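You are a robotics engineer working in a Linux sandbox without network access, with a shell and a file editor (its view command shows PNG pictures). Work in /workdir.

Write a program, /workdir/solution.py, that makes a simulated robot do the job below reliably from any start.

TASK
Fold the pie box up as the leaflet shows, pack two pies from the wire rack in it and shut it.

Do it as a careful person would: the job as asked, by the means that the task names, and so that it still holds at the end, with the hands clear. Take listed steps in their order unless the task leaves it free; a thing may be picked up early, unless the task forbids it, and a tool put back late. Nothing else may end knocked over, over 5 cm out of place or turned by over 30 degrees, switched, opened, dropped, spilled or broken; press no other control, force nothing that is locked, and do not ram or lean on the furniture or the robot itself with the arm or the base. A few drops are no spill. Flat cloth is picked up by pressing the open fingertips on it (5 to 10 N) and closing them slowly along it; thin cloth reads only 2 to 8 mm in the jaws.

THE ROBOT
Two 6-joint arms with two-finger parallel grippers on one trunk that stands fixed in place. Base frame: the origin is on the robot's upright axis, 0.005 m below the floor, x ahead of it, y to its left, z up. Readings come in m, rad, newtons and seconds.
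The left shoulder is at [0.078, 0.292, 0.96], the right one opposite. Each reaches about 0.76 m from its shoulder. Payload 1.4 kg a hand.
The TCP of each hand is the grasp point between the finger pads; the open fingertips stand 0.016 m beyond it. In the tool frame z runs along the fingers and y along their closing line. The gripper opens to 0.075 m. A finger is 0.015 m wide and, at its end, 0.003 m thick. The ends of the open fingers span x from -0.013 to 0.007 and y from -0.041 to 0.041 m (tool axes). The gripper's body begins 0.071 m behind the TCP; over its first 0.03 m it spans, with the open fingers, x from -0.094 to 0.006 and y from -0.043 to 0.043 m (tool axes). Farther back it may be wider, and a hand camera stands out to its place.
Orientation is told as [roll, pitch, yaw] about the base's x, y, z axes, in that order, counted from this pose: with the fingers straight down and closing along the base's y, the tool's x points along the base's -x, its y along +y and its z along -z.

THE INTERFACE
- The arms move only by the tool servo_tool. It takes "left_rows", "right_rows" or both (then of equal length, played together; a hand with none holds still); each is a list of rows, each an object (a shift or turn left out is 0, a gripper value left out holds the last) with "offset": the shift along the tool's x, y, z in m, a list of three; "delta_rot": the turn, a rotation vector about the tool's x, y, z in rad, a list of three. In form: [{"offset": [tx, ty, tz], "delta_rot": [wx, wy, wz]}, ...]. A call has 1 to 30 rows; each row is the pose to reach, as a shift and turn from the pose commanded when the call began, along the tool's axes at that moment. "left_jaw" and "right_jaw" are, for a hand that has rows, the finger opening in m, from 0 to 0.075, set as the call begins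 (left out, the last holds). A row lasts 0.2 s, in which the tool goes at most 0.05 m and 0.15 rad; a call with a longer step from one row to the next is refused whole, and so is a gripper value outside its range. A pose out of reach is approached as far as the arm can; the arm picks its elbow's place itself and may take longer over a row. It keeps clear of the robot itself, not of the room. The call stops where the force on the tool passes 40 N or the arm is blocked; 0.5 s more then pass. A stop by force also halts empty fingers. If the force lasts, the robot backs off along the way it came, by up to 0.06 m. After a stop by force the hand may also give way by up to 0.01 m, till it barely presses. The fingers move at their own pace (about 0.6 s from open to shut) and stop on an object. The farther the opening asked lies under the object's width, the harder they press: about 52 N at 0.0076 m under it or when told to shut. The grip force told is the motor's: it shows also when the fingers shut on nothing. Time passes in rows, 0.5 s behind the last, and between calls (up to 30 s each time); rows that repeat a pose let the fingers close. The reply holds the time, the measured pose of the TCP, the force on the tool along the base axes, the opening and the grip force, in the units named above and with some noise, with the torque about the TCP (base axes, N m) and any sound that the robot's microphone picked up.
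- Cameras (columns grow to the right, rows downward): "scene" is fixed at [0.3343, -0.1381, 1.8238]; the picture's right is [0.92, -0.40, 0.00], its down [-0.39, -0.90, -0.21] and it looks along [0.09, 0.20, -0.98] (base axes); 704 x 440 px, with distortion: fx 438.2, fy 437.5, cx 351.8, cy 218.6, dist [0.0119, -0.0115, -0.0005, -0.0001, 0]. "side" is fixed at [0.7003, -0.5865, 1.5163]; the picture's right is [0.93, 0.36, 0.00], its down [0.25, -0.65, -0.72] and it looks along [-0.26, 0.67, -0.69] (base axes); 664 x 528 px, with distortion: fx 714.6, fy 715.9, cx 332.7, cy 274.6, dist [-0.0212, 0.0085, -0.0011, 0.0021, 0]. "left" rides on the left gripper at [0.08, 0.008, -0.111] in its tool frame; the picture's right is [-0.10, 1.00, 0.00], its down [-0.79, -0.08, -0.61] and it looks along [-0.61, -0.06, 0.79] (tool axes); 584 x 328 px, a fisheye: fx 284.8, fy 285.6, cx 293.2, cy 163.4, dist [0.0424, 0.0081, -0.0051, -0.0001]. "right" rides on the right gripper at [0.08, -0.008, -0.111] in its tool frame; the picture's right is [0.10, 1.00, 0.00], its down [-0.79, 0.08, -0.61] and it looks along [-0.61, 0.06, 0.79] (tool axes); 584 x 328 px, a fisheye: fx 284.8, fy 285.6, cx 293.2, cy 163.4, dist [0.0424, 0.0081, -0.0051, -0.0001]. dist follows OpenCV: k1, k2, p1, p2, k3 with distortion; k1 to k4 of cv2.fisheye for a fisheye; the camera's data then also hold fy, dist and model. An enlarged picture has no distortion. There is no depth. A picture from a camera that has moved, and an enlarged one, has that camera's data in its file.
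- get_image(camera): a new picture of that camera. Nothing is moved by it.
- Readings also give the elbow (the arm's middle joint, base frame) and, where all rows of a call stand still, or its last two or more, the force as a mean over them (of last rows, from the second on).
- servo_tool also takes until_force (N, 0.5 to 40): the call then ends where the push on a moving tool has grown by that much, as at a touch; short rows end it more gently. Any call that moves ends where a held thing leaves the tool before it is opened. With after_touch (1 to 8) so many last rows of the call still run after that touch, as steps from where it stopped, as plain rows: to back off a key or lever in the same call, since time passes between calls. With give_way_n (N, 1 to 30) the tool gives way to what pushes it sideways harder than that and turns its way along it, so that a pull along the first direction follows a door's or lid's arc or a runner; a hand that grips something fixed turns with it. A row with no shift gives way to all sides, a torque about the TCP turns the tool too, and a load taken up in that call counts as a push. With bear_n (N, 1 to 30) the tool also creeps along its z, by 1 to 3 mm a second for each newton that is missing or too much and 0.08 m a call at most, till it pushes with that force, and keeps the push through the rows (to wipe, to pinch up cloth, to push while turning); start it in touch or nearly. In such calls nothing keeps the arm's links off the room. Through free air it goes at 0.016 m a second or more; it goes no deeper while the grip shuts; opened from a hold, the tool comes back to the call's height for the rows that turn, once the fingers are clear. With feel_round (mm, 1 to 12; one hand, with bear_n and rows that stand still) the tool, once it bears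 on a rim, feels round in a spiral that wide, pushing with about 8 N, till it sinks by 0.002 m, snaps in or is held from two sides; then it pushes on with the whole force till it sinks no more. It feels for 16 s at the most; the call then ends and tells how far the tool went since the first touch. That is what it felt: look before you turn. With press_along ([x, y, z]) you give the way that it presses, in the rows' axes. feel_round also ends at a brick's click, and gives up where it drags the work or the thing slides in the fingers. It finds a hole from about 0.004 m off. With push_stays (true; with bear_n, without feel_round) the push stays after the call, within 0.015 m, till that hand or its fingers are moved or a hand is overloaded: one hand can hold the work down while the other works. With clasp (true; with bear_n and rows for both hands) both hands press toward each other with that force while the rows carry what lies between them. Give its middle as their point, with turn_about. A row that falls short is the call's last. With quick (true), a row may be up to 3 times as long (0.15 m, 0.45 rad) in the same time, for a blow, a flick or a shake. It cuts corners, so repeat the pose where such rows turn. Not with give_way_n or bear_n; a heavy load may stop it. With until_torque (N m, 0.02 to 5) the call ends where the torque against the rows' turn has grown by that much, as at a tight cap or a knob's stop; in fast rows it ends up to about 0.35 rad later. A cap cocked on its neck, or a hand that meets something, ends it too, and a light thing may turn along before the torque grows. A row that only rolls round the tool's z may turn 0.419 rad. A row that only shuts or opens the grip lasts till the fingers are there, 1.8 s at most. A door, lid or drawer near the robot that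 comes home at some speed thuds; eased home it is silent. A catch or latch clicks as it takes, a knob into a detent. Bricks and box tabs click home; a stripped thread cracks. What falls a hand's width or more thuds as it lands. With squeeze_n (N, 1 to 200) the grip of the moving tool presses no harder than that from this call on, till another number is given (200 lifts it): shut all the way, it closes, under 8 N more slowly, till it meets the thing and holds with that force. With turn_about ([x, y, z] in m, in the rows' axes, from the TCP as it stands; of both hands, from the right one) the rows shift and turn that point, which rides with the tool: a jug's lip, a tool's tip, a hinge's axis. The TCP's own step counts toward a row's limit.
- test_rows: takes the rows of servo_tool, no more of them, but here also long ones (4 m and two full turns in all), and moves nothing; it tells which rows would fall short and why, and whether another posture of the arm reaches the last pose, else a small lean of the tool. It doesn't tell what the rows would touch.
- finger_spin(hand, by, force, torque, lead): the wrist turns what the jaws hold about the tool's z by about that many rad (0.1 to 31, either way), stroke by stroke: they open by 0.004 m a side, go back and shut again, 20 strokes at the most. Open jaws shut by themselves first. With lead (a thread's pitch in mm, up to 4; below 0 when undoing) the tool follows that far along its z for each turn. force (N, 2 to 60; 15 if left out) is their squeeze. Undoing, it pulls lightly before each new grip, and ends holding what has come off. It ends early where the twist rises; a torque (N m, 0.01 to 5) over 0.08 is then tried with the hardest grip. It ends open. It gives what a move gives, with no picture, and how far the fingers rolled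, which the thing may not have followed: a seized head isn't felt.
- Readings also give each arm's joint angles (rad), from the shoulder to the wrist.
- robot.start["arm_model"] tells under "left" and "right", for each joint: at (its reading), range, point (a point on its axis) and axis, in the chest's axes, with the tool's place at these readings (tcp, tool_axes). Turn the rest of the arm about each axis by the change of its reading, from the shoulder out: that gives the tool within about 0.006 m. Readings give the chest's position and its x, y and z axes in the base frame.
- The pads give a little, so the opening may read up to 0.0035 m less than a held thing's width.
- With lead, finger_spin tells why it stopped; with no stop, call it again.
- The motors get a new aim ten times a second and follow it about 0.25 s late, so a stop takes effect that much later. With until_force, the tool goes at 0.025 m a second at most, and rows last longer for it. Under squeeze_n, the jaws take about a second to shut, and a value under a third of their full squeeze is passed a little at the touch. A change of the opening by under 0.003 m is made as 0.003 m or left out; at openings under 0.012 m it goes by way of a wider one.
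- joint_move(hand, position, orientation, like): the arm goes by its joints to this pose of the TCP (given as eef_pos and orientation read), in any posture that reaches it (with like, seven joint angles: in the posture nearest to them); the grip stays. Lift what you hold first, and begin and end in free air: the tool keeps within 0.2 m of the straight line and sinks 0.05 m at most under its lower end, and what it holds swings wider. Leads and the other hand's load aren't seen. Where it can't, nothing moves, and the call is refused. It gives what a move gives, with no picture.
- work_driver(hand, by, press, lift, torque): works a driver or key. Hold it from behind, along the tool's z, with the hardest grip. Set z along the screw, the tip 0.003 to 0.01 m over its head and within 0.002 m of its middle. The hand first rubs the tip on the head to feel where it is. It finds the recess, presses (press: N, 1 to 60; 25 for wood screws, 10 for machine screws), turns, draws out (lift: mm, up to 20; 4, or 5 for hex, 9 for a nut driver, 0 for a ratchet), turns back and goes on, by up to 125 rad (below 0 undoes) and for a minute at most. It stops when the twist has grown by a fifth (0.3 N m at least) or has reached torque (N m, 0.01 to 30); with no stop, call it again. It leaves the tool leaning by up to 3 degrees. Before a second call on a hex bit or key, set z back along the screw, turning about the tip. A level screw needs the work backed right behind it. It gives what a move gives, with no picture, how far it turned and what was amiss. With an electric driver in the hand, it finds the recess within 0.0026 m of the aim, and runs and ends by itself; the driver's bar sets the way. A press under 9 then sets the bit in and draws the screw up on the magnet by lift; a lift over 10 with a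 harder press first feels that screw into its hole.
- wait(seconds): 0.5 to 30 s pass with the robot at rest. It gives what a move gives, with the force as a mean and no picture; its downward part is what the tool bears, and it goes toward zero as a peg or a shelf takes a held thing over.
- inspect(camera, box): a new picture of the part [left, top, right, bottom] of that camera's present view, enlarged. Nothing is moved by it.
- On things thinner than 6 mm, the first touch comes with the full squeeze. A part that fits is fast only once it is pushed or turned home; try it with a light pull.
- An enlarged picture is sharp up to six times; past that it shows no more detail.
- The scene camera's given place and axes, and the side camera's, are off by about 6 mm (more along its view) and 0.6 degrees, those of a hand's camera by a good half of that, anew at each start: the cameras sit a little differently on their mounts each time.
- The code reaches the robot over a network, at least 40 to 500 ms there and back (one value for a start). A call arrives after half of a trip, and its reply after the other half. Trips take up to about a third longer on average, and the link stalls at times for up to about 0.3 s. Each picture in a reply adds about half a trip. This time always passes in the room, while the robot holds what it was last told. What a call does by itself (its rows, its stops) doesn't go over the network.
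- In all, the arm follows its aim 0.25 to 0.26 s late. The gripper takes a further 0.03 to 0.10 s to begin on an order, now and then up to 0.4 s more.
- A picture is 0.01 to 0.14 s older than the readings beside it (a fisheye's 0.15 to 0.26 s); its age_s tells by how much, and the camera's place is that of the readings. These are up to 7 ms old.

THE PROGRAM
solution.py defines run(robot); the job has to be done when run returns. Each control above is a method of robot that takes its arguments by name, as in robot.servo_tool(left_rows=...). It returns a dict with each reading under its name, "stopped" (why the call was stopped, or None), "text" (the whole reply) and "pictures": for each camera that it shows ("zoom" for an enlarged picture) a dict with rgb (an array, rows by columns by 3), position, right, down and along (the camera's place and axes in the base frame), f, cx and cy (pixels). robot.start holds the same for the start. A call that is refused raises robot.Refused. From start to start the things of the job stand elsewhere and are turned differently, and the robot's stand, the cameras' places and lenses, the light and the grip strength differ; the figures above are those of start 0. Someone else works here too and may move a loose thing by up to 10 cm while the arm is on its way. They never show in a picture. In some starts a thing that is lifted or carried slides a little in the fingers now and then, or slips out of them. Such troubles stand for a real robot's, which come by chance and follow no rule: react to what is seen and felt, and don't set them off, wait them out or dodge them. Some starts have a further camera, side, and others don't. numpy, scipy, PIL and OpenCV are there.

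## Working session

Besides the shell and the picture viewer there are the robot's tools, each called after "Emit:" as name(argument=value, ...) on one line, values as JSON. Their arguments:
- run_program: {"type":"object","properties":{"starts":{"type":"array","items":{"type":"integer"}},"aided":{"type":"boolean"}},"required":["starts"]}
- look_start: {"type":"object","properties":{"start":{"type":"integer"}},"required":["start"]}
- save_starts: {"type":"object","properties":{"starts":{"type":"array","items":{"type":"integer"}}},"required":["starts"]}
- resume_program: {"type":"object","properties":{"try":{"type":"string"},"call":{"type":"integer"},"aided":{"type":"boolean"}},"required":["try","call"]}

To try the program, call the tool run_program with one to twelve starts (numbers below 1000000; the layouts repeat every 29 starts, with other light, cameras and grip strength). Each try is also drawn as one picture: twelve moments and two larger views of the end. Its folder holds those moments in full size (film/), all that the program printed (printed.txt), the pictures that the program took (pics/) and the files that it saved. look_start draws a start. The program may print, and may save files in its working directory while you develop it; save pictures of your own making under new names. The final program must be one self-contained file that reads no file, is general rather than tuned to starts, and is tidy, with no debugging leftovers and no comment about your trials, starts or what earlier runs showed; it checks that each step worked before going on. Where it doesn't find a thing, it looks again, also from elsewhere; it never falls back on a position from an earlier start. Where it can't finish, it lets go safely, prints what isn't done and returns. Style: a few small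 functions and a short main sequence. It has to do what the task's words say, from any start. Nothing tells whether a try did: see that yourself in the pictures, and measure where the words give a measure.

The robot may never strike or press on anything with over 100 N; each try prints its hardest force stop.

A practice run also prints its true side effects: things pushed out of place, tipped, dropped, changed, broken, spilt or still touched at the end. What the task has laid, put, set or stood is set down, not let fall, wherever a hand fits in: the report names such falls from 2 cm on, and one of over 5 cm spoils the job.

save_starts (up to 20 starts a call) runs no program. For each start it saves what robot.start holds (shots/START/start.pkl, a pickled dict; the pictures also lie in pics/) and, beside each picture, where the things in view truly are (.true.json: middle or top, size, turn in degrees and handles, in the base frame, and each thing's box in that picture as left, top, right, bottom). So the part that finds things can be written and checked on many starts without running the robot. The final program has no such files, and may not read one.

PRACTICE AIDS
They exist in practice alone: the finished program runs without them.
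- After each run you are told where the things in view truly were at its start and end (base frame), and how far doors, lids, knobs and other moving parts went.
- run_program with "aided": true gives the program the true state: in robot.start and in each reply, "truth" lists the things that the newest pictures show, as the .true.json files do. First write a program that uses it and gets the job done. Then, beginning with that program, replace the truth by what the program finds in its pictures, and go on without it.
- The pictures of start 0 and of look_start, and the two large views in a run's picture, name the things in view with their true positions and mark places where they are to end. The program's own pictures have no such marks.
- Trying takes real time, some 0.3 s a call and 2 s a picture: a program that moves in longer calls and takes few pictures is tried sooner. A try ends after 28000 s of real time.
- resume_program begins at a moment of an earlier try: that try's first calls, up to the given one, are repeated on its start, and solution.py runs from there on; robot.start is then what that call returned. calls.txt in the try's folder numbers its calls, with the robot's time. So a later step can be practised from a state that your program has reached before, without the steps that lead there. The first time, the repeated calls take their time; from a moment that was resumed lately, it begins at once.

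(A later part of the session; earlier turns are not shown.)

```bash
cd /workdir && sed -n 561,1130p solution.py
```

```text
        orders = np.stack([leads.get(hand, [arm.order] * count) for hand, arm in self.arms.items()], 1)
        while len(orders):
            reply = self.send(orders[:30], options)
            if not reply["stopped"] and "out of reach" not in reply["text"]:
                orders = orders[30:]
                continue
            for arm in self.arms.values():
                arm.order, self.adrift = arm.joints, True
            slip = re.search(r"row (\d+).*left the tool", reply["stopped"] or "")
            if not slip or self.way_back:
                for arm in self.arms.values():
                    arm.goal, arm.load = arm.joints, np.zeros(6)
                raise Trouble(reply["stopped"]) if reply["stopped"] else Shortfall("a move fell short")
            orders = orders[int(slip[1]) - 1:]       # card has only sprung off a finger: go on from there
            orders = np.concatenate([np.linspace([arm.joints for arm in self.arms.values()], orders[0], 6)[1:-1], orders])

    def track(self, hand, aims, step, swing):
        arm = self.arms[hand]
        track = arm.solve(through([arm.true(arm.goal)] + [aim.tool for aim in aims], step, swing)[1:])
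        if arm.leeway(track).min() < 0:
            raise Trouble("out of reach")
        return track

    def move(self, hand, *aims, push=(0, 0, 0), jaw=None, squeeze=200, step=20, swing=0.12):
        """Go straight through the aims, pushing at the last with a force given in the box's axes."""
        track = self.track(hand, aims, step, swing)
        load = self.arms[hand].strain(track[-1], self.box.frame[:3, :3] @ push, aims[-1].point)
        options = {} if jaw is None else {hand + "_jaw": min(jaw, 75) / 1000, "squeeze_n": squeeze}
        self.play({hand: track}, {hand: load}, **options)

    def force(self, most, **paths):
        """Go through aims against springy card: the motors are led by as much as the card bends the arms, up to a force."""
        for aims in zip(*paths.values()):
            aims = {self.arms[hand]: aim for hand, aim in zip(paths, aims)}
            for _ in range(3):
                jaws = {arm.hand + "_jaw": aim.width / 1000 for arm, aim in aims.items() if abs(aim.width - arm.jaw) > 3}
                self.play({arm.hand: self.track(arm.hand, [aim], 8, 0.07) for arm, aim in aims.items()},
                          {arm.hand: arm.burden(aim.point, most) for arm, aim in aims.items()}, squeeze_n=200, **jaws)
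                miss = max(norm((arm.now() - aim.tool)[:3, 3]) for arm, aim in aims.items())
                if miss < 7:
                    break
            if miss > 24:
                raise Trouble("the card did not give way as it should")
        return miss

    def grip(self, hand, jaw, squeeze=200):
        arm = self.arms[hand]
        self.play({hand: arm.goal[None]}, {hand: arm.load}, squeeze_n=squeeze, **{hand + "_jaw": jaw / 1000})
        return arm.jaw

    def take(self, hand):
        if not 1 < self.grip(hand, 0) < 8:
            raise Trouble("the jaws did not get hold of the card")

    def has_pie(self, hand):
        return 35 < self.arms[hand].jaw < 55 and "left the tool" not in self.reply["text"]

    def wait(self, seconds):
        self.read(self.robot.wait(seconds=seconds))

    def press(self, hand, aim, push, beside=None):
        """Set the fingertip down gently, then bear on it."""
        self.move(hand, beside or raised(aim, 10))
        self.move(hand, aim, step=3, jaw=aim.width and aim.width + 3)
        self.move(hand, aim, aim, aim, push=push)

    def let_go(self):
        """After trouble: set a pie down, take the push off both hands and open them, wide if they span springy card."""
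        with suppress(Trouble):
            if self.way_back and self.has_pie(self.way_back[0]):
                self.move(*self.way_back, step=6)
        self.way_back = None
        for hand, arm in self.arms.items():
            with suppress(Trouble):
                self.play({hand: np.array([arm.joints] * 6)}, squeeze_n=200, **{hand + "_jaw": 0.075 if arm.jaw > 6 else 0.02})

    def regain(self):
        """A stop leaves it unsure what the motors were last told; a move by the joints settles that."""
        for hand, arm in self.arms.items():
            tool = arm.chain(arm.order)[0]
            with suppress(self.robot.Refused):
                self.read(self.robot.joint_move(
                    hand=hand, position=(tool[:3, 3] / 1000).tolist(), like=np.insert(arm.order, 2, 0).tolist(),
                    orientation=Rotation.from_matrix(tool[:3, :3] @ DOWN).as_euler("xyz").tolist()))
        self.adrift = False

    def aloft(self, hand, joints):
        """The way straight up until the hand is over everything; it leans where wrist or elbow are at their end."""
        arm = self.arms[hand]
        tool, (centres, radii) = arm.true(joints), arm.balls(joints, 75)
        top = max(self.box.frame[2, 3] + 50, *(box.corners(name)[:, 2].max() for box in (self.box, self.seen) for name in PANELS))
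        rise = max(top + 55 - (centres[:, 2] - radii).min(), 1)
        tools = through([tool, pose(at=[0, 0, rise]) @ tool], 20, 1)
        for _ in range(5):
            track = arm.solve(tools)
            excess = np.maximum(track[:, 3:4] - max(joints[3], arm.limits[1, 3] - 0.08),
                                (min(joints[2], arm.crook + 0.45) - track[:, 2:3]) / 3).clip(0)
            tools[:, :3, :3] = turn(-0.7 * excess * arm.chain(track)[2][:, 3]) @ tools[:, :3, :3]
        return track[:max(1, np.argmin(np.r_[arm.leeway(track), 0] > 0.03))]

    def travel(self, goals, **jaws):
        """Take the hands up, across and down to these joint angles."""
        def rise():
            self.play({hand: self.aloft(hand, self.arms[hand].goal) for hand in goals})
        if self.adrift:
            with suppress(Trouble):
                rise()
            self.regain()
        rise()
        ups, downs = {hand: self.arms[hand].goal for hand in goals}, {hand: self.aloft(hand, goals[hand])[::-1] for hand in goals}
        count = max(int(np.abs(ups[hand] - downs[hand][0]).sum() / 0.18) + 2 for hand in goals)
        self.play({hand: np.vstack([np.linspace(ups[hand], downs[hand][0], count), downs[hand]]) for hand in goals},
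                  **{hand + "_jaw": jaw / 1000 for hand, jaw in jaws.items()}, **{"squeeze_n": 200} if jaws else {})

    def approach(self, **aims):
        """Bring the hands to these aims, and a hand without one out of the way."""
        self.travel({hand: arm.solve(aims[hand].tool) if hand in aims else arm.rest for hand, arm in self.arms.items()},
                    **{hand: aim.width for hand, aim in aims.items()})

    def peer(self, goals):
        """Take hands to these joint angles for a picture, or as near as they get, and any other hand out of the way."""
        for _ in range(2):
            with suppress(Shortfall):
                self.travel({hand: goals.get(hand, arm.rest) for hand, arm in self.arms.items()}, **dict.fromkeys(goals, 0))
                break
        self.wait(0.5)

    def plans(self, hand, aims_of, *choices, touching=(), boxes=(), down=0, dislike=lambda *way: 0):
        """The ways to do a move that the arm can reach, also while it is led to press down; the roomiest first."""
        arm, ways = self.arms[hand], list(product(*choices))
        aims = [aims_of(*way) for way in ways]
        tools, points, widths = (np.array(part) for part in zip(*(zip(*each) for each in aims)))
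        joints = arm.solve(tools)
        led = joints + arm.strain(joints, [0, 0, -down], points)
        (centres, radii), (ordered, _) = arm.balls(joints, widths), arm.balls(led, widths, truly=False)
        table = solid(self.box.frame, [(-2000, -2000, -500), (2000, 2000, 0)])
        card = [(np.array([inward for inward, _ in each]), each[0][1])
                for each in zip(*(box.solids(touching) for box in boxes or [self.box]))]
        jumps = np.abs(np.diff(joints, axis=1, append=joints[:, -1:])).max(-1) > 2
        room = np.array([np.minimum(arm.leeway(joints) - jumps, arm.leeway(led) + 0.02) * 150 - 5,
                         np.minimum(clearance(centres, radii, [TRUNK]), clearance(ordered, radii, [TRUNK])),
                         clearance(centres, radii, card) * 2,
                         clearance(centres, radii, [table, *self.obstacles(touching)])]).min(-1)
        cost = np.exp(-room / 8).sum(0) + 2 * np.exp(-room[:2] / 3).sum(0) + [dislike(*way) for way in ways]
        return [Plan(cost[i], hand, ways[i], aims[i], (centres[i], ordered[i]), radii)
                for i in np.argsort(cost) if room[:2, i].min() > -3 and cost[i] < TOO_TIGHT]


def best(*options):
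    """The cheapest plan, or pair of plans that keep clear of each other; an option lists the plans for one hand or for both."""
    def crowding(one, other=None):
        if other is None:
            return 0
        gaps = np.minimum(*(cdist(a.reshape(-1, 3), b.reshape(-1, 3)) for a, b in zip(one.centres, other.centres)))
        gap = (gaps - np.resize(one.radii, len(gaps))[:, None] - np.resize(other.radii, gaps.shape[1])).min()
        return np.exp((12 - gap) / 8) + np.exp((20 - gap) / 25)
    least, chosen = TOO_TIGHT, None
    for first, *rest in options:
        for plans in product(first[:8], *rest):
            cost = sum(plan.cost for plan in plans)
            if cost < least and cost + crowding(*plans) < least:
                least, chosen = cost + crowding(*plans), plans
    if not chosen:
        raise Trouble("out of reach")
    return least, *chosen
# ---------------------------------------------------------------- seeing

Marks = namedtuple("Marks", "index spots normals")      # edge points, where they show, and the way across the edge there
Sighting = namedtuple("Sighting", "votes clarity box")      # support by all pictures, and its mean in the first
# What tells a thing from its surroundings: mixes of the logarithms of red, green and blue, and of thin grey lines.
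PALE = [(0, 0, 1, 0), (-1, 0, 1, 0)]
BRIGHT = PALE[:1]
WOODEN = [(0.35, 0, 0, 0)]
BAKED = [(0.35, 0.45, -0.42, 0)]
WIRY, STEEL = [(0, 0, 0, 1.5)], [(-1, 0, 1, 0)]
CLEAR = 0.22        # the least clarity of a sighting that is believed
PIE, RACK = (50, 94), (189, 122)
LYING = rz(np.arange(-88, 89, 8))
LEANING = np.concatenate([LYING @ lean(side * angle) for side in (-1, 1) for lean, angle in ((rx, 25), (rx, 40), (ry, 45))])


def adjust(misfit, spread):
    """The values, of about this spread, that make the misfits least; gross misfits count little."""
    def costs(values):
        errors = misfit(values * spread)
        return np.r_[errors / (1 + errors ** 2) ** 0.35, values]
    return least_squares(costs, np.zeros(len(spread)), ftol=1e-4, max_nfev=30).x * spread


class View:
    """A picture and where it was taken from; the balls that fill the robot are blotted out."""

    def __init__(self, picture, camera, centres, radii):
        self.picture, self.camera = picture, camera
        shade = np.log(cv2.GaussianBlur(picture["rgb"].astype(np.float32), (0, 0), 0.7) + 8)
        brush = np.ones([int(picture["f"] / 220) * 2 + 1] * 2)
        lines = cv2.morphologyEx(shade[..., 2] - shade[..., 0], cv2.MORPH_TOPHAT, brush)
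        self.shade = np.dstack([shade, cv2.dilate(lines, brush)])
        self.blot(centres, radii + 3)

    def blot(self, centres, radii):
        for centre, radius in zip(place(inv(self.camera), centres), np.broadcast_to(radii, len(centres))):
            if centre[2] > 0.3 * norm(centre) and norm(centre) > 1.5 * radius:
                size = int(self.picture["f"] * radius / norm(centre))
                cv2.circle(self.shade, np.int32(pixels(self.picture, centre)), size, (np.nan,) * 4, -1)

    def eye(self):
        return self.camera[:3, 3]

    def spots(self, points):
        return pixels(self.picture, place(inv(self.camera), points))

    def across(self, edges):
        """Where edge points show, and the step of a millimetre out of their faces, in pixels."""
        spots = self.spots(edges[..., 0, :])
        along = unit(self.spots(edges[..., 0, :] + edges[..., 1, :]) - spots)
        scale = self.picture["f"] / norm(edges[..., 0, :] - self.eye(), axis=-1, keepdims=True)
        return spots, along[..., ::-1] * [-1, 1] * scale

    def contrast(self, edges, tints, reach):
        """For each of a batch of outlines, the share of it where both tints are stronger inside than outside."""
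        spots, out = self.across(edges)
        step = (sample(self.shade, spots - reach * out) - sample(self.shade, spots + reach * out)) @ np.transpose(tints)
        return np.nan_to_num(np.clip(step.min(-1) / 0.2, 0, 1), nan=0.15).mean(-1)

    def support(self, edges):
        """For each edge point, how much the picture speaks for or against an edge of pale card there."""
        spots, out = self.across(edges)
        step = (sample(self.shade, spots - 2.2 * unit(out)) - sample(self.shade, spots + 2.2 * unit(out))) @ np.transpose(PALE)
        return np.nan_to_num(np.clip((step / [0.3, 0.18]).max(-1), 0, 1) - 0.2)

    def marks(self, box, reach):
        """The sharpest drop in blue within so many pixels of each edge point that shows."""
        edges = box.edges()
        index = np.flatnonzero(box.shown(self.eye()))
        spots, out = self.across(edges[index])
        normals, ways = unit(out), np.arange(-reach - 1.5, reach + 1.6, 0.25)
        blue = sample(self.shade, spots[:, None] + normals[:, None] * ways[:, None])[..., 2]
        drop = np.nan_to_num(np.exp(blue[:, :-8]) - np.exp(blue[:, 8:])) / np.exp(blue.max(1, keepdims=True))
        peak = drop.argmax(1)
        good = (drop.max(1) > 0.07) & (peak > 0) & (peak < drop.shape[1] - 1)
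        return Marks(index[good], (spots + normals * ways[peak + 4, None])[good], normals[good])

    def misfit(self, marks, edges, camera):
        """By how many pixels the edge points would miss their marks from there."""
        return ((pixels(self.picture, place(inv(camera), edges[marks.index, 0])) - marks.spots) * marks.normals).sum(-1)

    def align(self, box, swing):
        """Correct the camera's place, which may be turned by so many degrees, by how it shows the flat blank."""
        edges = box.edges()
        turns = pose(turn(np.radians(grid(*[np.linspace(-swing, swing, count) for count in (27, 27, 5)]))))
        outlines = moved(self.camera @ inv(self.camera @ turns) @ box.frame, box.outline()[::3])
        self.camera = self.camera @ turns[self.contrast(outlines, PALE, 6).argmax()]
        for reach in (12, 7, 4, 2):
            marks = self.marks(box, reach)
            error = adjust(lambda twist: self.misfit(marks, edges, self.camera @ nudge(twist)) * 3 / reach,
                           np.repeat([10, 0.03], 3))
            self.camera = self.camera @ nudge(error)


def search(views, edges, tints, batches, reach, rise=0):
    """The frame, among batches of them and then round the best, in which an outline shows best, and how well."""
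    def scores(frames):
< truncated 43 characters >(frames, edges), tints, reach) for view in views], 0)
    frames = np.array([batch[scores(batch).argmax()] for batch in batches])
    for step in (reach / 2, reach / 4, reach / 6):
        frame, reach = frames[scores(frames).argmax()], max(2 * step, 1.5)
        steps = grid(*[range(-3, 4)] * 3, range(-rise, rise + 1)) * step
        spins = turn(steps[:, :1] * [0, 0, 1 / norm(edges[:, 0], axis=1).max()])
        frames = pose(spins @ frame[:3, :3], frame[:3, 3] + steps[:, 1:])
    return frames[scores(frames).argmax()], scores(frames).max()


def oblong(length, width):
    return np.multiply([(-1, -1), (1, -1), (1, 1), (-1, 1)], (length / 2, width / 2))


def find_leaflet(views, box):
    """The lower edge of the leaflet that stands behind the blank."""
    places = grid(range(150, 420, 6), range(-300, 301, 15), [0])
    frames = (pose(rz(angle), box.frame[:3, 3]) @ pose(at=places) for angle in range(-70, 71, 2))
    return search(views, rim(np.add(oblong(120, 410), (60, 0)), 10)[np.r_[:12, 53:106]], PALE, frames, 9)[0]


def find_brink(views, box, leaflet):
    """The table's edge between the robot and the blank; the leaflet faces it."""
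    for view in views:
        view.blot(box.edges()[:, 0], 26)
    edge = np.array([((0, y, 0), (0, -1, 0)) for y in np.linspace(-650, 650, 100)])
    shifts = pose(at=grid(range(-280, -70, 4), [0], [0]))
    lines = (pose(rz(angle) @ leaflet[:3, :3], box.frame[:3, 3]) @ shifts for angle in range(-16, 17))
    brink, _ = search(views, edge, WOODEN, lines, 20)
    return brink @ pose(at=place(inv(brink), box.frame[:3, 3]) * [0, 1, 0])


def patch(frame, shift, step=5):
    return place(frame, grid(*[np.arange(-shift, shift + 1, step)] * 2, [0]))


def nearby(frame, shift, step, angles):
    return (pose(rz(angle) @ frame[:3, :3], patch(frame, shift, step)) for angle in angles)


def find_rack(view, frame, shift):
    """The rack's patch of wires, then its bright frame."""
    frame, _ = search([view], rim(oblong(*RACK) * 1.05, 14), WIRY, nearby(frame, shift, 9, range(-90, 90, 7)), 9)
    wires = np.concatenate([rim(oblong(*RACK), 9), rim(oblong(*RACK) * [0.965, 0.945], 9) * [[1], [-1]]])
    return search([view], wires, STEEL, nearby(frame, 36, 3, np.arange(-15, 16, 2.5)), 1.8)


def find_pie(views, places, lies, rise=0):
    edges = rim(oblong(*PIE), 10)
    frame, seen = search(views, edges, BAKED, (pose(rot, places) for rot in lies), 7, rise)
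    return frame, (seen + 2 * np.mean([view.contrast(moved(frame[None], edges), BAKED, 6) for view in views])) / 3


def viewpoint(target, rot, distance, slant=19):
    """A hand whose camera has the target in sight, at that slant from the fingers' direction."""
    return Aim(pose(rot @ DOWN, target) @ pose(at=[distance * sin(slant) - 80, 0, 111 - distance * cos(slant)]), np.zeros(3), 0)


def tour(rig, hand, count=16):
    """Pictures of the blank from many postures of an arm, with its joint angles and gear play at each."""
    arm = rig.arms[hand]

    def aims(spin, tilt, roll, x, distance):
        target = place(rig.box.frame, [x, 0, 0])
        return [viewpoint(target, rz(heading(target - arm.foot)) @ ry(-tilt) @ rx(roll) @ rz(spin), distance)]
    ways = [plan.way for plan in rig.plans(hand, aims, range(-100, 101, 25), (-15, 0, 15, 30, 45), range(-40, 41, 20),
                                           (-140, -60, 20), (250, 310)) if plan.cost < 0.2]
    shots = []
    for way in sorted(map(tuple, np.random.default_rng(0).permutation(ways)[:count])):
        rig.peer({hand: arm.solve(aims(*way)[0].tool)})
        shots.append((rig.view(hand), arm.joints, arm.slack))
    return tuple(map(np.array, zip(*shots)))


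def calibrate(rig, tours):
    """Find the arms' errors and the blank's place from what the hand cameras saw; gives the share of the edges that fit."""
    box, arms = rig.box, rig.arms.values()
    edges = box.edges()

    def cameras(values):
        frame = box.frame @ pose(rz(values[-1]), values[-4:-1])
        for arm, error, (_, joints, slack) in zip(arms, ERROR_MEAN + values[:-4].reshape(2, -1), tours):
            yield from box.frame @ inv(frame) @ arm.camera(joints, slack, error)

    def misfit(values):
        return np.concatenate([view.misfit(mark, edges, camera) for view, mark, camera in zip(views, marks, cameras(values))])
    views = [view for seen, *_ in tours for view in seen]
    for view in views:
        view.align(box, 9)
    for noise in (8, 2):
        marks = [view.marks(box, 3) for view in views]
        values = adjust(lambda values: misfit(values) / noise, np.r_[ERROR_SPREAD, ERROR_SPREAD, 12, 12, 15, 0.6])
        for view, camera in zip(views, cameras(values)):
            view.camera = camera
    for arm, error in zip(arms, values[:-4].reshape(2, -1)):
        arm.error = ERROR_MEAN + error
    rig.box = Box(box.frame @ pose(rz(values[-1]), values[-4:-1]))
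    return np.mean(np.abs(misfit(values)) < 1.5)


def around(frame, length, width, middle=0):
    return place(frame, grid([middle - length / 2, middle + length / 2], [-width / 2, width / 2], [0, 40]))


def lookout(rig, hand, target):
    """Joint angles at which a hand looks at the target from its own side, where it hides little from the scene camera."""
    arm, side = rig.arms[hand], 1 if hand == "left" else -1

    def aims(roll, spin, distance):
        return [viewpoint(target + [0, 130 * side, 0], rz(spin) @ rx(-side * roll), distance, 28)]
    plans = rig.plans(hand, aims, (35, 25, 10, -10), (0, 20, -20, 45, -45), (400, 340),
                      dislike=lambda roll, spin, distance: (abs(spin) - roll - distance / 10) / 100)
    return arm.solve(plans[0].aims[0].tool) if plans else arm.rest


def glances(rig, frames, shifts):
    """Views of the table round some places from each camera in turn, and then of a wider part of it."""
    for shift, camera in product(shifts, [*rig.mounts, *HANDS[::-1]]):
        points = np.concatenate([around(frame, 2 * shift + 140, 2 * shift + 140) for frame in frames])
        rig.peer({camera: lookout(rig, camera, points.mean(0))} if camera in HANDS else {})
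        yield rig.view(camera, points)


def spot_box(rig, views=(), rise=0):
    """Search the whole table for the box: in these views together, then from each camera alone."""
    middle, outline = pose(at=[480, 50, rig.box.frame[2, 3]]), Box(pose(), rig.box.angles).outline()[::4]
    tints, found = BRIGHT if standing_sides(rig.box) else PALE, []
    for views in chain([views] * bool(views), ([view] for view in glances(rig, [middle], [400]))):
        found.append(search(views, outline, tints, nearby(middle, 348, 12, range(0, 360, 4)), 9, rise))
        if found[-1][1] > 0.36:
            break
    return Box(max(found, key=lambda one: one[1])[0], rig.box.angles)


def look_at_rack(rig):
    """Look where the rack should be, then all over the table, then closely at what looked most like it."""
    likeliest = 0
    for shift in (180, 450, 90):
        middle = rig.rack
        for view in glances(rig, [middle], [shift]):
            frame, seen = find_rack(view, middle, shift)
            if seen > likeliest:
                likeliest, rig.rack = seen, frame
            if seen > 0.42:
                return
    raise Trouble("the rack is not in sight")


def look_closely(rig, view, pie):
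    """A pie that has slipped may lean on something: the hand cameras show how."""
    def aims(spin, pitch):
        return [viewpoint(pie[:3, 3], rz(spin) @ ry(-pitch), 270, 29)]
    views = [view]
    for hand, side in zip(HANDS, (-60, 60)):
        for plan in rig.plans(hand, aims, range(-90, 91, 30), (0, 15, 30),
                              dislike=lambda spin, pitch: (abs(spin - side) + 3 * pitch) / 100)[:1]:
            rig.peer({hand: rig.arms[hand].solve(plan.aims[0].tool)})
            views.append(rig.view(hand))
    ray = view.eye() - pie[:3, 3]
    rises = np.arange(6, 63, 7) + rig.box.frame[2, 3] - pie[2, 3]
    places = np.concatenate([patch(pose(at=pie[:3, 3] + ray * rise / ray[2]), 12, 6) for rise in rises])
    spins, tilts, rolls = grid(range(-24, 25, 8), range(-48, 49, 12), range(-45, 46, 15)).T
    return find_pie(views, places, rz(heading(pie[:, 1]) + 90 + spins) @ rx(tilts) @ ry(rolls), rise=1)


def next_pie(rig, view, found):
    """Another pie, or None: on the rack or in the box, else flat on the table, else leaning on the box."""
    usual = np.r_[place(rig.rack, grid(range(-85, 86, 5), range(-50, 51, 5), [10])), patch(rig.box.frame, 55) + [0, 0, 8]]
    for one in found:
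        view.blot(place(one, grid([-12, 12], range(-34, 35, 17), [0])), 15)
    for places, lies, least in ((usual, LYING, 0.56), (patch(rig.rack, 330) - [0, 0, 4], LYING, 0.82),
                                (patch(rig.box.frame, 135) + [0, 0, 35], LEANING, 0.58)):
        pie, seen = find_pie([view], places, lies)
        if seen < least:
            continue
        if seen < 0.72 or not (rig.box.holds(pie) or np.isclose(pie[2, 3], usual[0, 2])):
            pie, seen = look_closely(rig, view, pie)
        if seen > 0.5 and all(norm((pie - one)[:2, 3]) > 20 for one in found):
            return pie


def look_at_pies(rig):
    look_at_rack(rig)
    found = []
    for view in glances(rig, [rig.rack, rig.box.frame], (60, 300)):
        while (pie := next_pie(rig, view, found)) is not None:
            found.append(pie)
            if len(found) == 2:
                rig.pies = [pie for pie in found if not rig.box.holds(pie)]
                rig.packed = [inv(rig.box.frame) @ pie for pie in found if rig.box.holds(pie)]
                return
    raise Trouble("a pie is not in sight")


def look_round(rig):
    views = [rig.view(camera) for camera in rig.mounts]
    rig.leaflet = find_leaflet(views, rig.box)
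    rig.brink = find_brink(views, rig.box, rig.leaflet)


def blank_in_scene(rig, blank):
    return find_box([rig.view("scene", surroundings(blank, 50))], blank)[0][:3, 3]


def survey(rig):
    """Find the things on the table, and measure the errors of arms and cameras against the flat blank."""
    for _ in range(3):
        rig.approach()
        blank = rig.box = spot_box(rig, [rig.view(camera) for camera in rig.mounts], rise=5)
        before = blank_in_scene(rig, blank)
        look_round(rig)
        fit = calibrate(rig, [tour(rig, hand) for hand in HANDS])
        rig.approach()
        if fit > 0.8 and norm(blank_in_scene(rig, blank) - before) < 6:
            break
    else:
        raise Trouble("the hand cameras do not agree on the blank")
    for camera in rig.mounts:
        view = rig.view(camera, surroundings(rig.box, 55))
        view.align(rig.box, 2.6)
        rig.mounts[camera] = view.camera @ inv(camera_pose(view.picture))
    look_round(rig)
    rig.seen, rig.rack = rig.box, rig.brink @ pose(at=[235, -280, 10])
    look_at_pies(rig)
    look_at_box(rig)


def box_views(rig):
    rig.peer({hand: lookout(rig, hand, place(rig.box.frame, [-35, 0, 20])) for hand in HANDS})
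    return [rig.view(camera, surroundings(rig.box, 40)) for camera in ("scene", *HANDS)]


def surroundings(box, margin):
    return np.concatenate([box.edges()[::10, 0] + step for step in grid([-margin, margin], [-margin, margin], [0])])


def find_box(views, box, shift=120):
    """The place near its last one where a box of this shape shows best, and how well."""
    frames = nearby(box.frame, shift, 5, range(-shift // 4, shift // 4 + 1, 3))
    return search(views, box.outline(views[0].eye())[::3], BRIGHT, frames, 5)


def find_angles(views, box, names, step, last):
    """The angles of some creases that the pictures support best; in doubt, the expected ones or less.

    An edge counts for nothing where it would show on another edge, and for half on its own crease.
    """
    expected = [box.angles[name] for name in names]
    angles = grid(*[np.arange(angle % step - last // 4 // step * step, last, step) for angle in expected])
    ends = box.folded(dict(zip(names, angles[[0, -1]].T))).edges()[:, :, 0]
    moving = norm(ends[0] - ends[1], axis=-1) > 8
    crease = place(box.hinge(names[0]), grid([0], range(-70, 71), [CARD]))

    def winner(batch):
        boxes, more = box.folded(dict(zip(names, batch.T))), batch - expected
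        edges = boxes.edges()[:, moving]
        votes = -(3.5 + moving.sum() / 40) * (np.log1p(norm(more, axis=1) / 8) + np.clip((more.sum(1) - 6) / 8, 0, 1))
        for view in views:
            still = np.r_[ends[0, box.shown(view.eye()) & ~moving], place(box.frame, SLOTS)]
            own, apart = (KDTree(view.spots(others)).query(view.spots(edges[:, :, 0]), distance_upper_bound=5)[0] > 4
                          for others in (still, crease))
            votes += (view.support(edges) * boxes.shown(view.eye(), moving) * own * (1 + apart) / 2).sum(1)
        return votes.max(), *batch[votes.argmax()]
    count = len(angles) // 240 + 1
    return box.folded(dict(zip(names, max(winner(angles[first::count]) for first in range(count))[1:])))


def refine(views, box, loose, reach):
    """Fit the box's place, its loose creases and the hand cameras' bearings to the edges within so many pixels."""
    def changed(values):
        return (Box(box.frame @ pose(rz(values[2]), [*values[:2], 0]), box.angles).folded(
            {name: box.angles[name] + change for name, change in zip(loose, values[12:])}),
            [view.camera @ pose(turn(twist)) for view, twist in zip(views, values[3:12].reshape(3, 3))])

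    def misfit(values):
        trial, cameras = changed(values)
        edges = trial.edges()
        return np.concatenate([view.misfit(mark, edges, camera) for view, mark, camera in zip(views, marks, cameras)]) * 2 / reach
    marks = [view.marks(box, reach) for view in views]
    box, cameras = changed(adjust(misfit, np.r_[2, 2, 1, [0.0003] * 3, [0.002] * 6, [1.5] * len(loose)]))
    for view, camera in zip(views, cameras):
        view.camera = camera
    return box


def find_folds(views, box, loose):
    """The box as the pictures show it, beginning with a guess that lies in about the right place."""
    views = [copy(view) for view in views]
    if loose == LID:
        box = find_angles(views, box, LID[:2], 3, 96)
    for name in loose:
        box = find_angles(views, box, [name], 1.5, 96 if name in LID[:3] else 150)
    for reach in (4, 2.5):
        box = refine(views, box, loose, reach)
    support = [view.support(box.edges()[None, box.shown(view.eye())]) for view in views]
    return Sighting(np.hstack(support).sum(), support[0].mean(), box)


def sight(views, guess, loose):
    """The box as it shows best: where it was, or wherever its guessed shape is found, or else its seen one."""
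    def anywhere(box):
        return find_folds(views, Box(find_box(views[:1], box)[0], box.angles), loose)
    found = [find_folds(views, guess, loose), anywhere(guess)]
    if max(one.clarity for one in found) < 1.5 * CLEAR:
        found.append(anywhere(found[0].box))
    return max(found, key=lambda one: one.votes)
```

```bash
cd /workdir && sed -n 1131,1500p solution.py
```

```text
def look_at_box(rig):
    """Find the box again after a step: as expected, unless the pictures fit its state before the step clearly better."""
    for _ in range(4):
        before, views = rig.box.frame, box_views(rig)
        old, found = Box(before, rig.seen.angles), sight(views, rig.box, rig.loose)
        if norm((old.edges() - rig.box.edges())[:, 0], axis=1).mean() > 8:
            rival = sight(views, old, rig.loose)
            found = rival if rival.votes > found.votes + 10 else found
        rig.box = found.box if found.clarity > CLEAR else spot_box(rig)
        if found.clarity > CLEAR and norm((rig.box.frame - before)[:3, 3]) < 30:
            rig.seen = rig.box
            return
    raise Trouble("the box can't be made out")


def come_to_box(rig, **aims):
    """Bring the hands to these aims and make sure that the box still lies where it was seen."""
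    rig.approach(**aims)
    views = [rig.view(camera, surroundings(rig.box, 90)) for camera in ("scene", list(aims)[-1])]
    (_, seen), (_, here) = find_box(views, rig.box), find_box(views, rig.box, 0)
    if seen > here + 0.12:
        raise Trouble("the box has been moved")


# ---------------------------------------------------------------- folding

FLIPS = (1, -1)


def other(hand):
    return HANDS[hand == "left"]


def upright(pitch, *rest):
    return (pitch / 60) ** 2


def unsupported(rig, spot):
    """The cost of pressing on card at a spot: past the table's edge, that would tip the box off."""
    return TOO_TIGHT * np.exp((12 - place(inv(rig.brink), spot)[0]) / 8)


def holding_plans(rig, hand, xs, ys=(-35, 0, 35)):
    """Shut fingers that hold the blank down at a spot."""
    def aims(x, y, spin, roll, pitch):
        spot = place(rig.box.frame, [x, y, 0])
        aim = fingers(pose(rz(heading(spot - rig.arms[hand].foot) + 90 + spin), spot), (0, 0, 0), roll, 0, pitch, 1, -1)
        return [aim, raised(aim, 50)]
    return rig.plans(hand, aims, xs, ys, (-90, -45, 0, 45, 90), (-35, -18, 0, 18, 35), (0, 15, 30), down=20,
                     dislike=lambda x, y, spin, roll, pitch: (y / 150) ** 2 + (roll ** 2 + pitch ** 2) / 8000
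                     + unsupported(rig, place(rig.box.frame, [x, y, 0])))


def steadying_plans(rig, hand):
    """Shut fingers that lie on the front wall's top with their slanted edge, leaning away from the lid."""
    def aims(y, spin, lean):
        point = np.array([-14.0, 0, 3.5])
        aim = Aim(rig.box.frame @ pose(rz(spin) @ DOWN @ ry(lean), [65, y, 53]) @ pose(at=-point), point, 0)
        return [aim, raised(aim, 40)]
    return rig.plans(hand, aims, (0, -25, 25), (0, -20, 20, -40, 40), (55, 48), touching=FRONT + EARS, down=20,
                     dislike=lambda y, spin, lean: (y / 80) ** 2 + (spin / 80) ** 2)


def either(rig, aims_of, *choices, **options):
    return sorted((plan for hand in HANDS for plan in rig.plans(hand, aims_of, *choices, **options)), key=lambda plan: plan.cost)


def hold_down(rig, plan, start, along=0, down=20):
    """One hand holds the box down while the other gets ready."""
    come_to_box(rig, **{other(plan.hand): start, plan.hand: raised(plan.aims[0], 12)})
    rig.press(plan.hand, plan.aims[0], (along, 0, -down))


def ease_off(rig, plan):
    rig.move(plan.hand, plan.aims[0], plan.aims[0], raised(plan.aims[0], 15))


def lift_edge(rig, hand, aim, roll, *_):
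    """One fingertip holds the flat card down; the other is squeezed against the edge and lifts it as the hand rolls."""
    rig.press(hand, aim(0, 0, -2.6, 72), (0, 0, -20), beside=aim(-2, 10, -2.6, 75))
    rig.grip(hand, 0, squeeze=8)
    rig.move(hand, *[aim(1 + 8 * part, 0, roll * part, 70.5 - 8 * part) for part in np.linspace(0, 1, 9)],
             push=(0, 0, -20), jaw=0, squeeze=16)
    rig.move(hand, *[aim(9, 3, roll - 2, rig.arms[hand].jaw)] * 2)
    rig.move(hand, aim(3, 10, roll - 7, 66), aim(0, 12, 0, 72), jaw=75)


def bend_edge(rig, hand, aim, roll, edge, length):
    """Span the panel from its crease to its edge and roll the hand."""
    rig.press(hand, aim(0, 0, -2.6, edge + 12), (0, 0, -11), beside=aim(-3, 10, -2.6, edge + 18))
    rig.move(hand, aim(3, 0, roll, rig.grip(hand, 0, squeeze=13)), push=(0, 0, -8), swing=0.08)
    rig.wait(2)
    width = rig.arms[hand].jaw
    eased = max(0.62 * roll - 11 - 0.38 * np.degrees(np.arccos(min(width / length, 1))), 0)
    rig.move(hand, aim(3, 1, eased, width))
    rig.move(hand, *[aim(width / 3 - 20, 8, eased, 60 + width / 4)] * 2, aim(width / 2 - 25, 12, 0, 75), jaw=75)


def overbend(rig, hand, aim, roll, *_):
    """One fingertip holds the card down inside while the other closes and pushes the panel far over."""
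    rig.press(hand, aim(-2, 0, -2.6, 72), (0, 0, -16), beside=aim(0, 10, -2.6, 75))
    for width, inward in zip((64, 58, 52, 46, 40, 35, 30, 26), (0, 0, 0, 0, 0, 3, 6, 8)):
        rig.move(hand, aim(-inward, 0, roll, width), push=(0, 0, -22 - inward / 4), jaw=width, swing=0.07)
    rig.wait(6)
    for width in (32, 40, 50, 62, 75):
        rig.move(hand, aim(0, 0, roll, width), push=(0, 0, -14), jaw=width)
    rig.move(hand, aim(4, 10, 0, 75))


def crease(rig, name):
    """Bend a panel of the lying blank a stage farther toward upright, with one hand."""
    hinge, length, angle = rig.box.hinge(name), rig.box.length(name), rig.box.angles[name]
    edge = length * cos(angle) + CARD * sin(angle)
    if angle < 7:
        stroke, foot, widths, rolls, after = lift_edge, edge - 71.3, (75, 60), [22.5], 10
    elif angle < 60:
        stroke, foot, widths, rolls, after = bend_edge, -5, (edge + 18, edge / 3), [48, 38, 28], min(angle + 24, 68)
    else:
        stroke, foot, widths, rolls, after = overbend, max(-length - 10, edge - 69), (75, 8), [33], 87

    def aim(x, z, roll, width, *way):
        return fingers(hinge, (foot + x, 0, z), roll, width, *way or plan.way[1:], -1)

    def aims(roll, *way):
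        return [aim(0, z, -3, widths[0], *way) for z in (15, 0)] + [aim(0, 0, roll, width, *way) for width in widths]

    def dislike(roll, pitch, flip):
        return (rolls[0] - roll) / 12 + abs(pitch / 12) ** 3 + unsupported(rig, place(hinge, [foot, 0, 0]))
    cost, plan = best([either(rig, aims, rolls, (0, -10, 10, 20, -20), FLIPS, touching=(name,), down=22, dislike=dislike)])
    yield cost
    come_to_box(rig, **{plan.hand: plan.aims[0]})
    stroke(rig, plan.hand, aim, plan.way[0], edge, length)
    rig.box = rig.box.folded({name: after})


def sprung(angle):
    """The angle that a crease keeps after it was held at this one."""
    return 0.63 * (angle - 14)


def pinch(box, name, grip, askew=0, width=3):
    """Jaws on the two faces of a panel.

    A grip tells how far from the crease and along it the fingers end, from which side they come, and which way round.
    """
    angle, (radius, along, side, flip) = box.angles[name], grip
    spot = radius * cos(angle), along, radius * sin(angle)
    return fingers(box.hinge(name), spot, angle + askew - 90, width, side * flip, flip)


def drag(rig, frame, goal, spots, widths=(0,), touching=()):
    """Bear on a lying thing among these spots of it, well clear of the pies, and slide it over the table.

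    It swings the less, the wider the fingertips stand and the better they go ahead of its middle.
    Fingers that lean by more than 45 degrees no longer touch with their pads.
    """
    way, steps = unit((goal - frame)[:3, 3]), through([frame, goal], 50, 0.2) @ inv(frame)
    things, spins = rig.obstacles(["rack"]), range(-90, 91, 15)
    holds = [*product(widths, spins, [0], (0, 15, 30)), *product([0], spins, (-43, -39, -32, -18, 18, 32, 39, 43), (0, 20))]

    def start(hand, spot, hold):
        spot, (width, spin, roll, pitch) = place(frame, spot), hold
        facing = pose(rz(heading(spot - rig.arms[hand].foot) + 90 + spin), spot)
        return fingers(facing, (0, 0, 0), roll, 0, pitch, 1, 1)._replace(width=width)

    def aims(*grip):
        aim = start(*grip)
        return [aim._replace(tool=tool) for tool in steps @ aim.tool]

    def dislike(hand, spot, hold):
        aim, reach = start(hand, spot, hold), frame[:3, :3] @ spot
        tips = place(inv(frame) @ aim.tool, aim.point + grid([0], [-aim.width / 2, aim.width / 2], [0]))
        beyond = np.max(np.abs(tips) - np.abs(spots).max(0))
        lever = abs(np.cross(reach, way)[2]) + max(-reach @ way, 0) / 4
        gap = clearance(place(aim.tool, opened(TIP_BALLS, aim.width)), TIP_BALLS[:, 3], things)
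        return (TOO_TIGHT * (beyond > 3) + np.exp((7 - gap) / 2) + np.log1p((lever / (10 + aim.width)) ** 2)
                + 1 + aim.tool[2, 2] + np.exp((0.75 + aim.tool[2, 2]) * 25) - aim.width / 200)
    free = spots[clearance(place(frame, spots)[:, None], 0, things) > 6]
    _, plan = best(*([rig.plans(hand, aims, [hand], free, holds, touching=touching, down=12, dislike=dislike)] for hand in HANDS))
    hand, (first, *later, last), push = plan.hand, plan.aims, (4.5 * way - [0, 0, 10]) @ rig.box.frame[:3, :3]
    come_to_box(rig, **{hand: raised(first, 25)})
    rig.press(hand, first, (0, 0, -10))
    rig.move(hand, first, first, push=push)
    rig.move(hand, *later, last, last, push=push, step=8)
    rig.move(hand, last, last, last)
    rig.move(hand, raised(last, 25))


def standing_sides(box):
    return [name for name in SIDES if box.angles[name] > 55]


def lead_box(rig, boxes, sides):
    """Take the box by one of these sides and lead it through these states.

    That sets the side upright: a little inward while the front wall has to pass it, then a little outward for the wings.
    """
    def aims(name, *grip):
        angle = 86 if rig.loose == LID else min(rig.box.angles[name] + 15, 92)
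        steps = [pinch(box.folded({name: angle}), name, (20, *grip)) for box in boxes]
        return [drawn_back(steps[0], 50)._replace(width=34), *steps, drawn_back(steps[-1], 50)]
    cost, plan = best([either(rig, aims, sides, (0, -20, 20), (0, 15, -15, 30, -30, 40, -40), FLIPS,
                              touching=SIDES, boxes=boxes[:1] + boxes + boxes[-1:])])
    yield cost
    back, *steps, away = plan.aims
    come_to_box(rig, **{plan.hand: back})
    rig.move(plan.hand, steps[0])
    rig.take(plan.hand)
    rig.move(plan.hand, *[raised(aim, 2) for aim in steps], steps[-1], step=10, swing=0.05)
    rig.box = boxes[-1]
    rig.grip(plan.hand, 25)
    rig.move(plan.hand, away)


def square_side(rig, name):
    return lead_box(rig, [rig.box], [name])


def shift_box(rig, frame):
    return lead_box(rig, [Box(one, rig.box.angles) for one in through([rig.box.frame, frame], 40, 0.2)], standing_sides(rig.box))


def tip_box(rig, name, end):
    """Tip the box over a wall's crease and back, so that the table folds that wall. The lying card needs room to slide."""
    hinge, angles = rig.box.hinge(name), np.linspace(0, end, round(end / 14))
    boxes = [Box(hinge @ pose(ry(angle)) @ inv(hinge) @ rig.box.frame, {**rig.box.angles, name: max(angle, sprung(end) - 5)})
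             for angle in [*angles, end, end, *angles[::-1]]]
    for cost in lead_box(rig, boxes, SIDES):
        yield cost + np.exp(4 - clearance(rig.box.edges()[:, 0], 0, rig.obstacles()) / 6)


def turn_panel(rig, name, ends, grips, touching=(), others={}):
    """Take a panel by its faces and turn it about its crease while the other hand holds the box down.

    Jaws that start askew turn the panel as they shut, which spares the wrist some of the turn; so do other creases that open.
    """
    box, start = rig.box, rig.box.angles[name]
    spots = [-30, 0, 30] + [-200, -150, -95] * int(box.angles["back wall"] < 6) + [95, 152] * int(box.angles["front wall"] < 6)

    def states(first, last, count):
        return [box.folded({name: angle}).folded(others, part) for angle, part in np.linspace(first, last, count)]

    def aims(end, grip, askew, count=5):
        ready = pinch(box, name, grip, askew, 34 + 0.8 * askew)
        turning = [pinch(state, name, grip) for state in states((start + askew, 0), (end, 1), count)]
        return [drawn_back(ready, 45), ready, *turning]

    def dislike(end, grip, askew):
        return ends.index(end) * 0.7 + grips.index(grip) / len(grips) / 3 + askew / 100
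    askews, boxes = np.unique(np.clip([0, 25, 45], 0, max(105 - start, 0))), [box, box, *states((start, 0), (start, 1), 5)]
    works = [rig.plans(hand, aims, ends, grips, askews, touching=(name, *touching), boxes=others and boxes, dislike=dislike)
             for hand in HANDS]
    cost, work, hold = best(*((work, steadying_plans(rig, other(hand)) if rig.packed else holding_plans(rig, other(hand), spots))
                              for hand, work in zip(HANDS, works) if work))
    yield cost
    (end, grip, askew), (back, ready, taken, *turned) = work.way, aims(*work.way, 10)
    hold_down(rig, hold, back, down=16)
    rig.move(work.hand, ready)
    rig.move(work.hand, taken, step=8, jaw=20 + askew / 4)
    rig.take(work.hand)
    rig.move(work.hand, *turned, swing=0.13)
    rig.wait(14 if name in WINGS else 3)      # the longer a crease is held, the less it springs back
    rig.box = box.folded({name: sprung(end)}).folded(others, 0.5)
    eased = [pinch(state, name, grip) for state in states((end, 1), (max(sprung(end), start + askew), 0.5), 9)]
    rig.move(work.hand, *eased, swing=0.14)
    rig.grip(work.hand, 18)
    rig.move(work.hand, drawn_back(eased[-1], 45))
    ease_off(rig, hold)


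def fold_in(rig, name):
    """Fold an ear or a wing so far over that it stays square; where the wrist can't turn that far, part of the way.

    Fingers whose wide side faces the crease have to lean away from it, and on a wing they would meet the flap.
    """
    up = int(np.sign(rig.box.hinge(name)[2, 1]))
    radius, along, last, touching = (46, 3, 160, ()) if name in EARS else (34, 8, 156, LID[1:3])
    sides = [(side, up) for side in (90, 80, 100, 75, 70, 110, 60)] + [(side, -up) for side in (75, 65, 85, 55) if name in EARS]
    return turn_panel(rig, name, [last] + [end for end in (135, 105) if sprung(end) > rig.box.angles[name] + 15],
                      [(radius, along * up, side * up, flip) for side, flip in sides], touching)


def fold_flap(rig):
    """The flap is left springy, so that it clamps the shut lid. A lid that has been down before is drawn back for it."""
    opened = {name: most for name, most in (("back wall", 40), ("lid", 10)) if rig.box.angles[name] > most}
    return turn_panel(rig, "flap", [104], list(product([20], [0], (0, 20, -20, 40, -40, 60, -60), FLIPS)), others=opened)


# The upper fingertip (x, z), the hand's roll and its opening, from the front wall's crease.
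ROLL_UP = [(120, 22, -35, 0), (90, 22, -40, 0), (76, 52, -45, 15), (57, 73, -45, 30), (34, 86, -45, 44), (12, 90, -45, 44),
           (-3, 90, -43, 44), (-13, 83, -41, 44), (-17, 72, -39, 44), (-18, 62, -37, 44), (-18, 55, -36, 48),
           (-19, 50, -35, 48), (-20, 49, -35, 48), (-26, 53, -33, 54), (-33, 54, -30, 60), (-39, 52, -25, 66)]
ROLL_IN = [(-41, 46, -19, 66), (-41, 40, -13, 66), (-39, 33, -7, 66), (-36, 27, -3, 62), (-33, 21, 0, 57), (-29, 16, 0, 51),
           (-26, 14, 0, 45)]
ROLL_BACK = [(5, 84, -50, 75), (-20, 88, -50, 75), (-36, 91, -45, 75), (-46, 84, -40, 66), (-44, 68, -28, 55), (-42, 54, -16, 48),
             (-40, 43, -6, 44), (-36, 33, 0, 40), (-31, 26, 0, 35)]


def close_wall(rig, hand, aim, width):
    """Hard pinches walk the inner wall's tabs over the base to the slots."""
    for _ in range(10):
        rig.move(hand, aim, jaw=width)
        rig.move(hand, *[aim] * 6, jaw=0)
        if rig.arms[hand].jaw < 12:
            return
    raise Trouble("the front wall does not close")


def clinch(rig, hand, aim):
    """Close the double wall, then stroke it down in a light pinch until its tabs click."""
    for width, squeeze, down in ((28, 10, 19), (16, 7, 19), (16, 12, 24), (20, 10, 22)):
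        close_wall(rig, hand, aim, width)
        rig.grip(hand, 0, squeeze)
        rig.move(hand, *[aim] * 12, push=(0, 0, -down))
        rig.move(hand, *[aim] * 3)
        if rig.clicks > 1:
            break
    rig.grip(hand, 75)


def roll_front(rig):
    """A finger rolls the front wall up and the inner wall over the ears; if these have sprung open again, both fingers do.

    The other hand holds the base on its middle line, so that the sides are free to be drawn in.
    """
    def aims(path, *way):
        return [fingers(rig.box.hinge("front wall"), (x, 0, z), roll, width, *way, -1) for x, z, roll, width in path]
    works = rig.plans("right", lambda *way: aims((ROLL_UP + ROLL_IN)[1::3], *way), (-10, 0, 10, 20, 30), FLIPS,
                      touching=FRONT + EARS[:2], dislike=upright)
    cost, work, hold = best([works, works and holding_plans(rig, "left", (-45, -32, -20), [0])])
    yield cost
    curled = rig.box.angles["wall top"] + rig.box.angles["inner wall"] > 60
    steps = aims(ROLL_BACK if curled else ROLL_UP, *work.way)
    hold_down(rig, hold, drawn_back(steps[0], 25), down=19)
    rig.box = rig.box.folded(dict(zip(FRONT, (50, 50, 30))))
    rig.force(10, right=steps)
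    rig.force(18, right=aims(ROLL_IN[5 * curled:], *work.way))
    clinch(rig, "right", *aims([(-8, 16, 0, 10)], *work.way))
    rig.box = rig.box.folded(dict(zip(FRONT, (90, 80, 100))))
    ease_off(rig, hold)


def press_tabs(rig):
    """Close the double wall if its tabs have not clicked yet, then press on its top over each of them."""
    def aims(spin, lean, flip):
        wall = rig.box.hinge("front wall") @ pose(at=[-3.2, 0, 0])
        return [fingers(wall, (0, 0, 16), 0, 70, lean, flip)] + [
            fingers(wall @ pose(rz(spin), [0, y, 52]), (0, 0, 0), 0, 0, 0, flip) for y in (-40, 40)]
    cost, plan = best([either(rig, aims, (90, -90, 50, -50), (0, -15, 15), FLIPS, touching=FRONT + EARS, down=22,
                              dislike=lambda spin, lean, flip: upright(lean) - abs(spin) / 90 + 1)])
    yield cost
    low, *tops = plan.aims
    if rig.clicks < 2:
        come_to_box(rig, **{plan.hand: low})
        clinch(rig, plan.hand, low)
    come_to_box(rig, **{plan.hand: raised(tops[0], 15)})
    for aim in tops:
        rig.press(plan.hand, aim, (0, 0, -12))
        rig.move(plan.hand, aim, aim, push=(0, 0, -22))
        rig.move(plan.hand, aim, aim, raised(aim, 15))
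    if rig.clicks > 1:
        rig.box = rig.seen = rig.box.folded(dict.fromkeys(FRONT + SIDES + EARS[:2], 90))
        rig.loose = LID


def behind(box, wall, name, radius, gap=CARD + 1):
    """A spot on the outer face of a panel, so far from its crease, as seen from the crease of a wall."""
    return place(inv(box.hinge(wall)) @ box.hinge(name) @ pose(ry(-box.angles[name])), [radius, 0, -gap])
```

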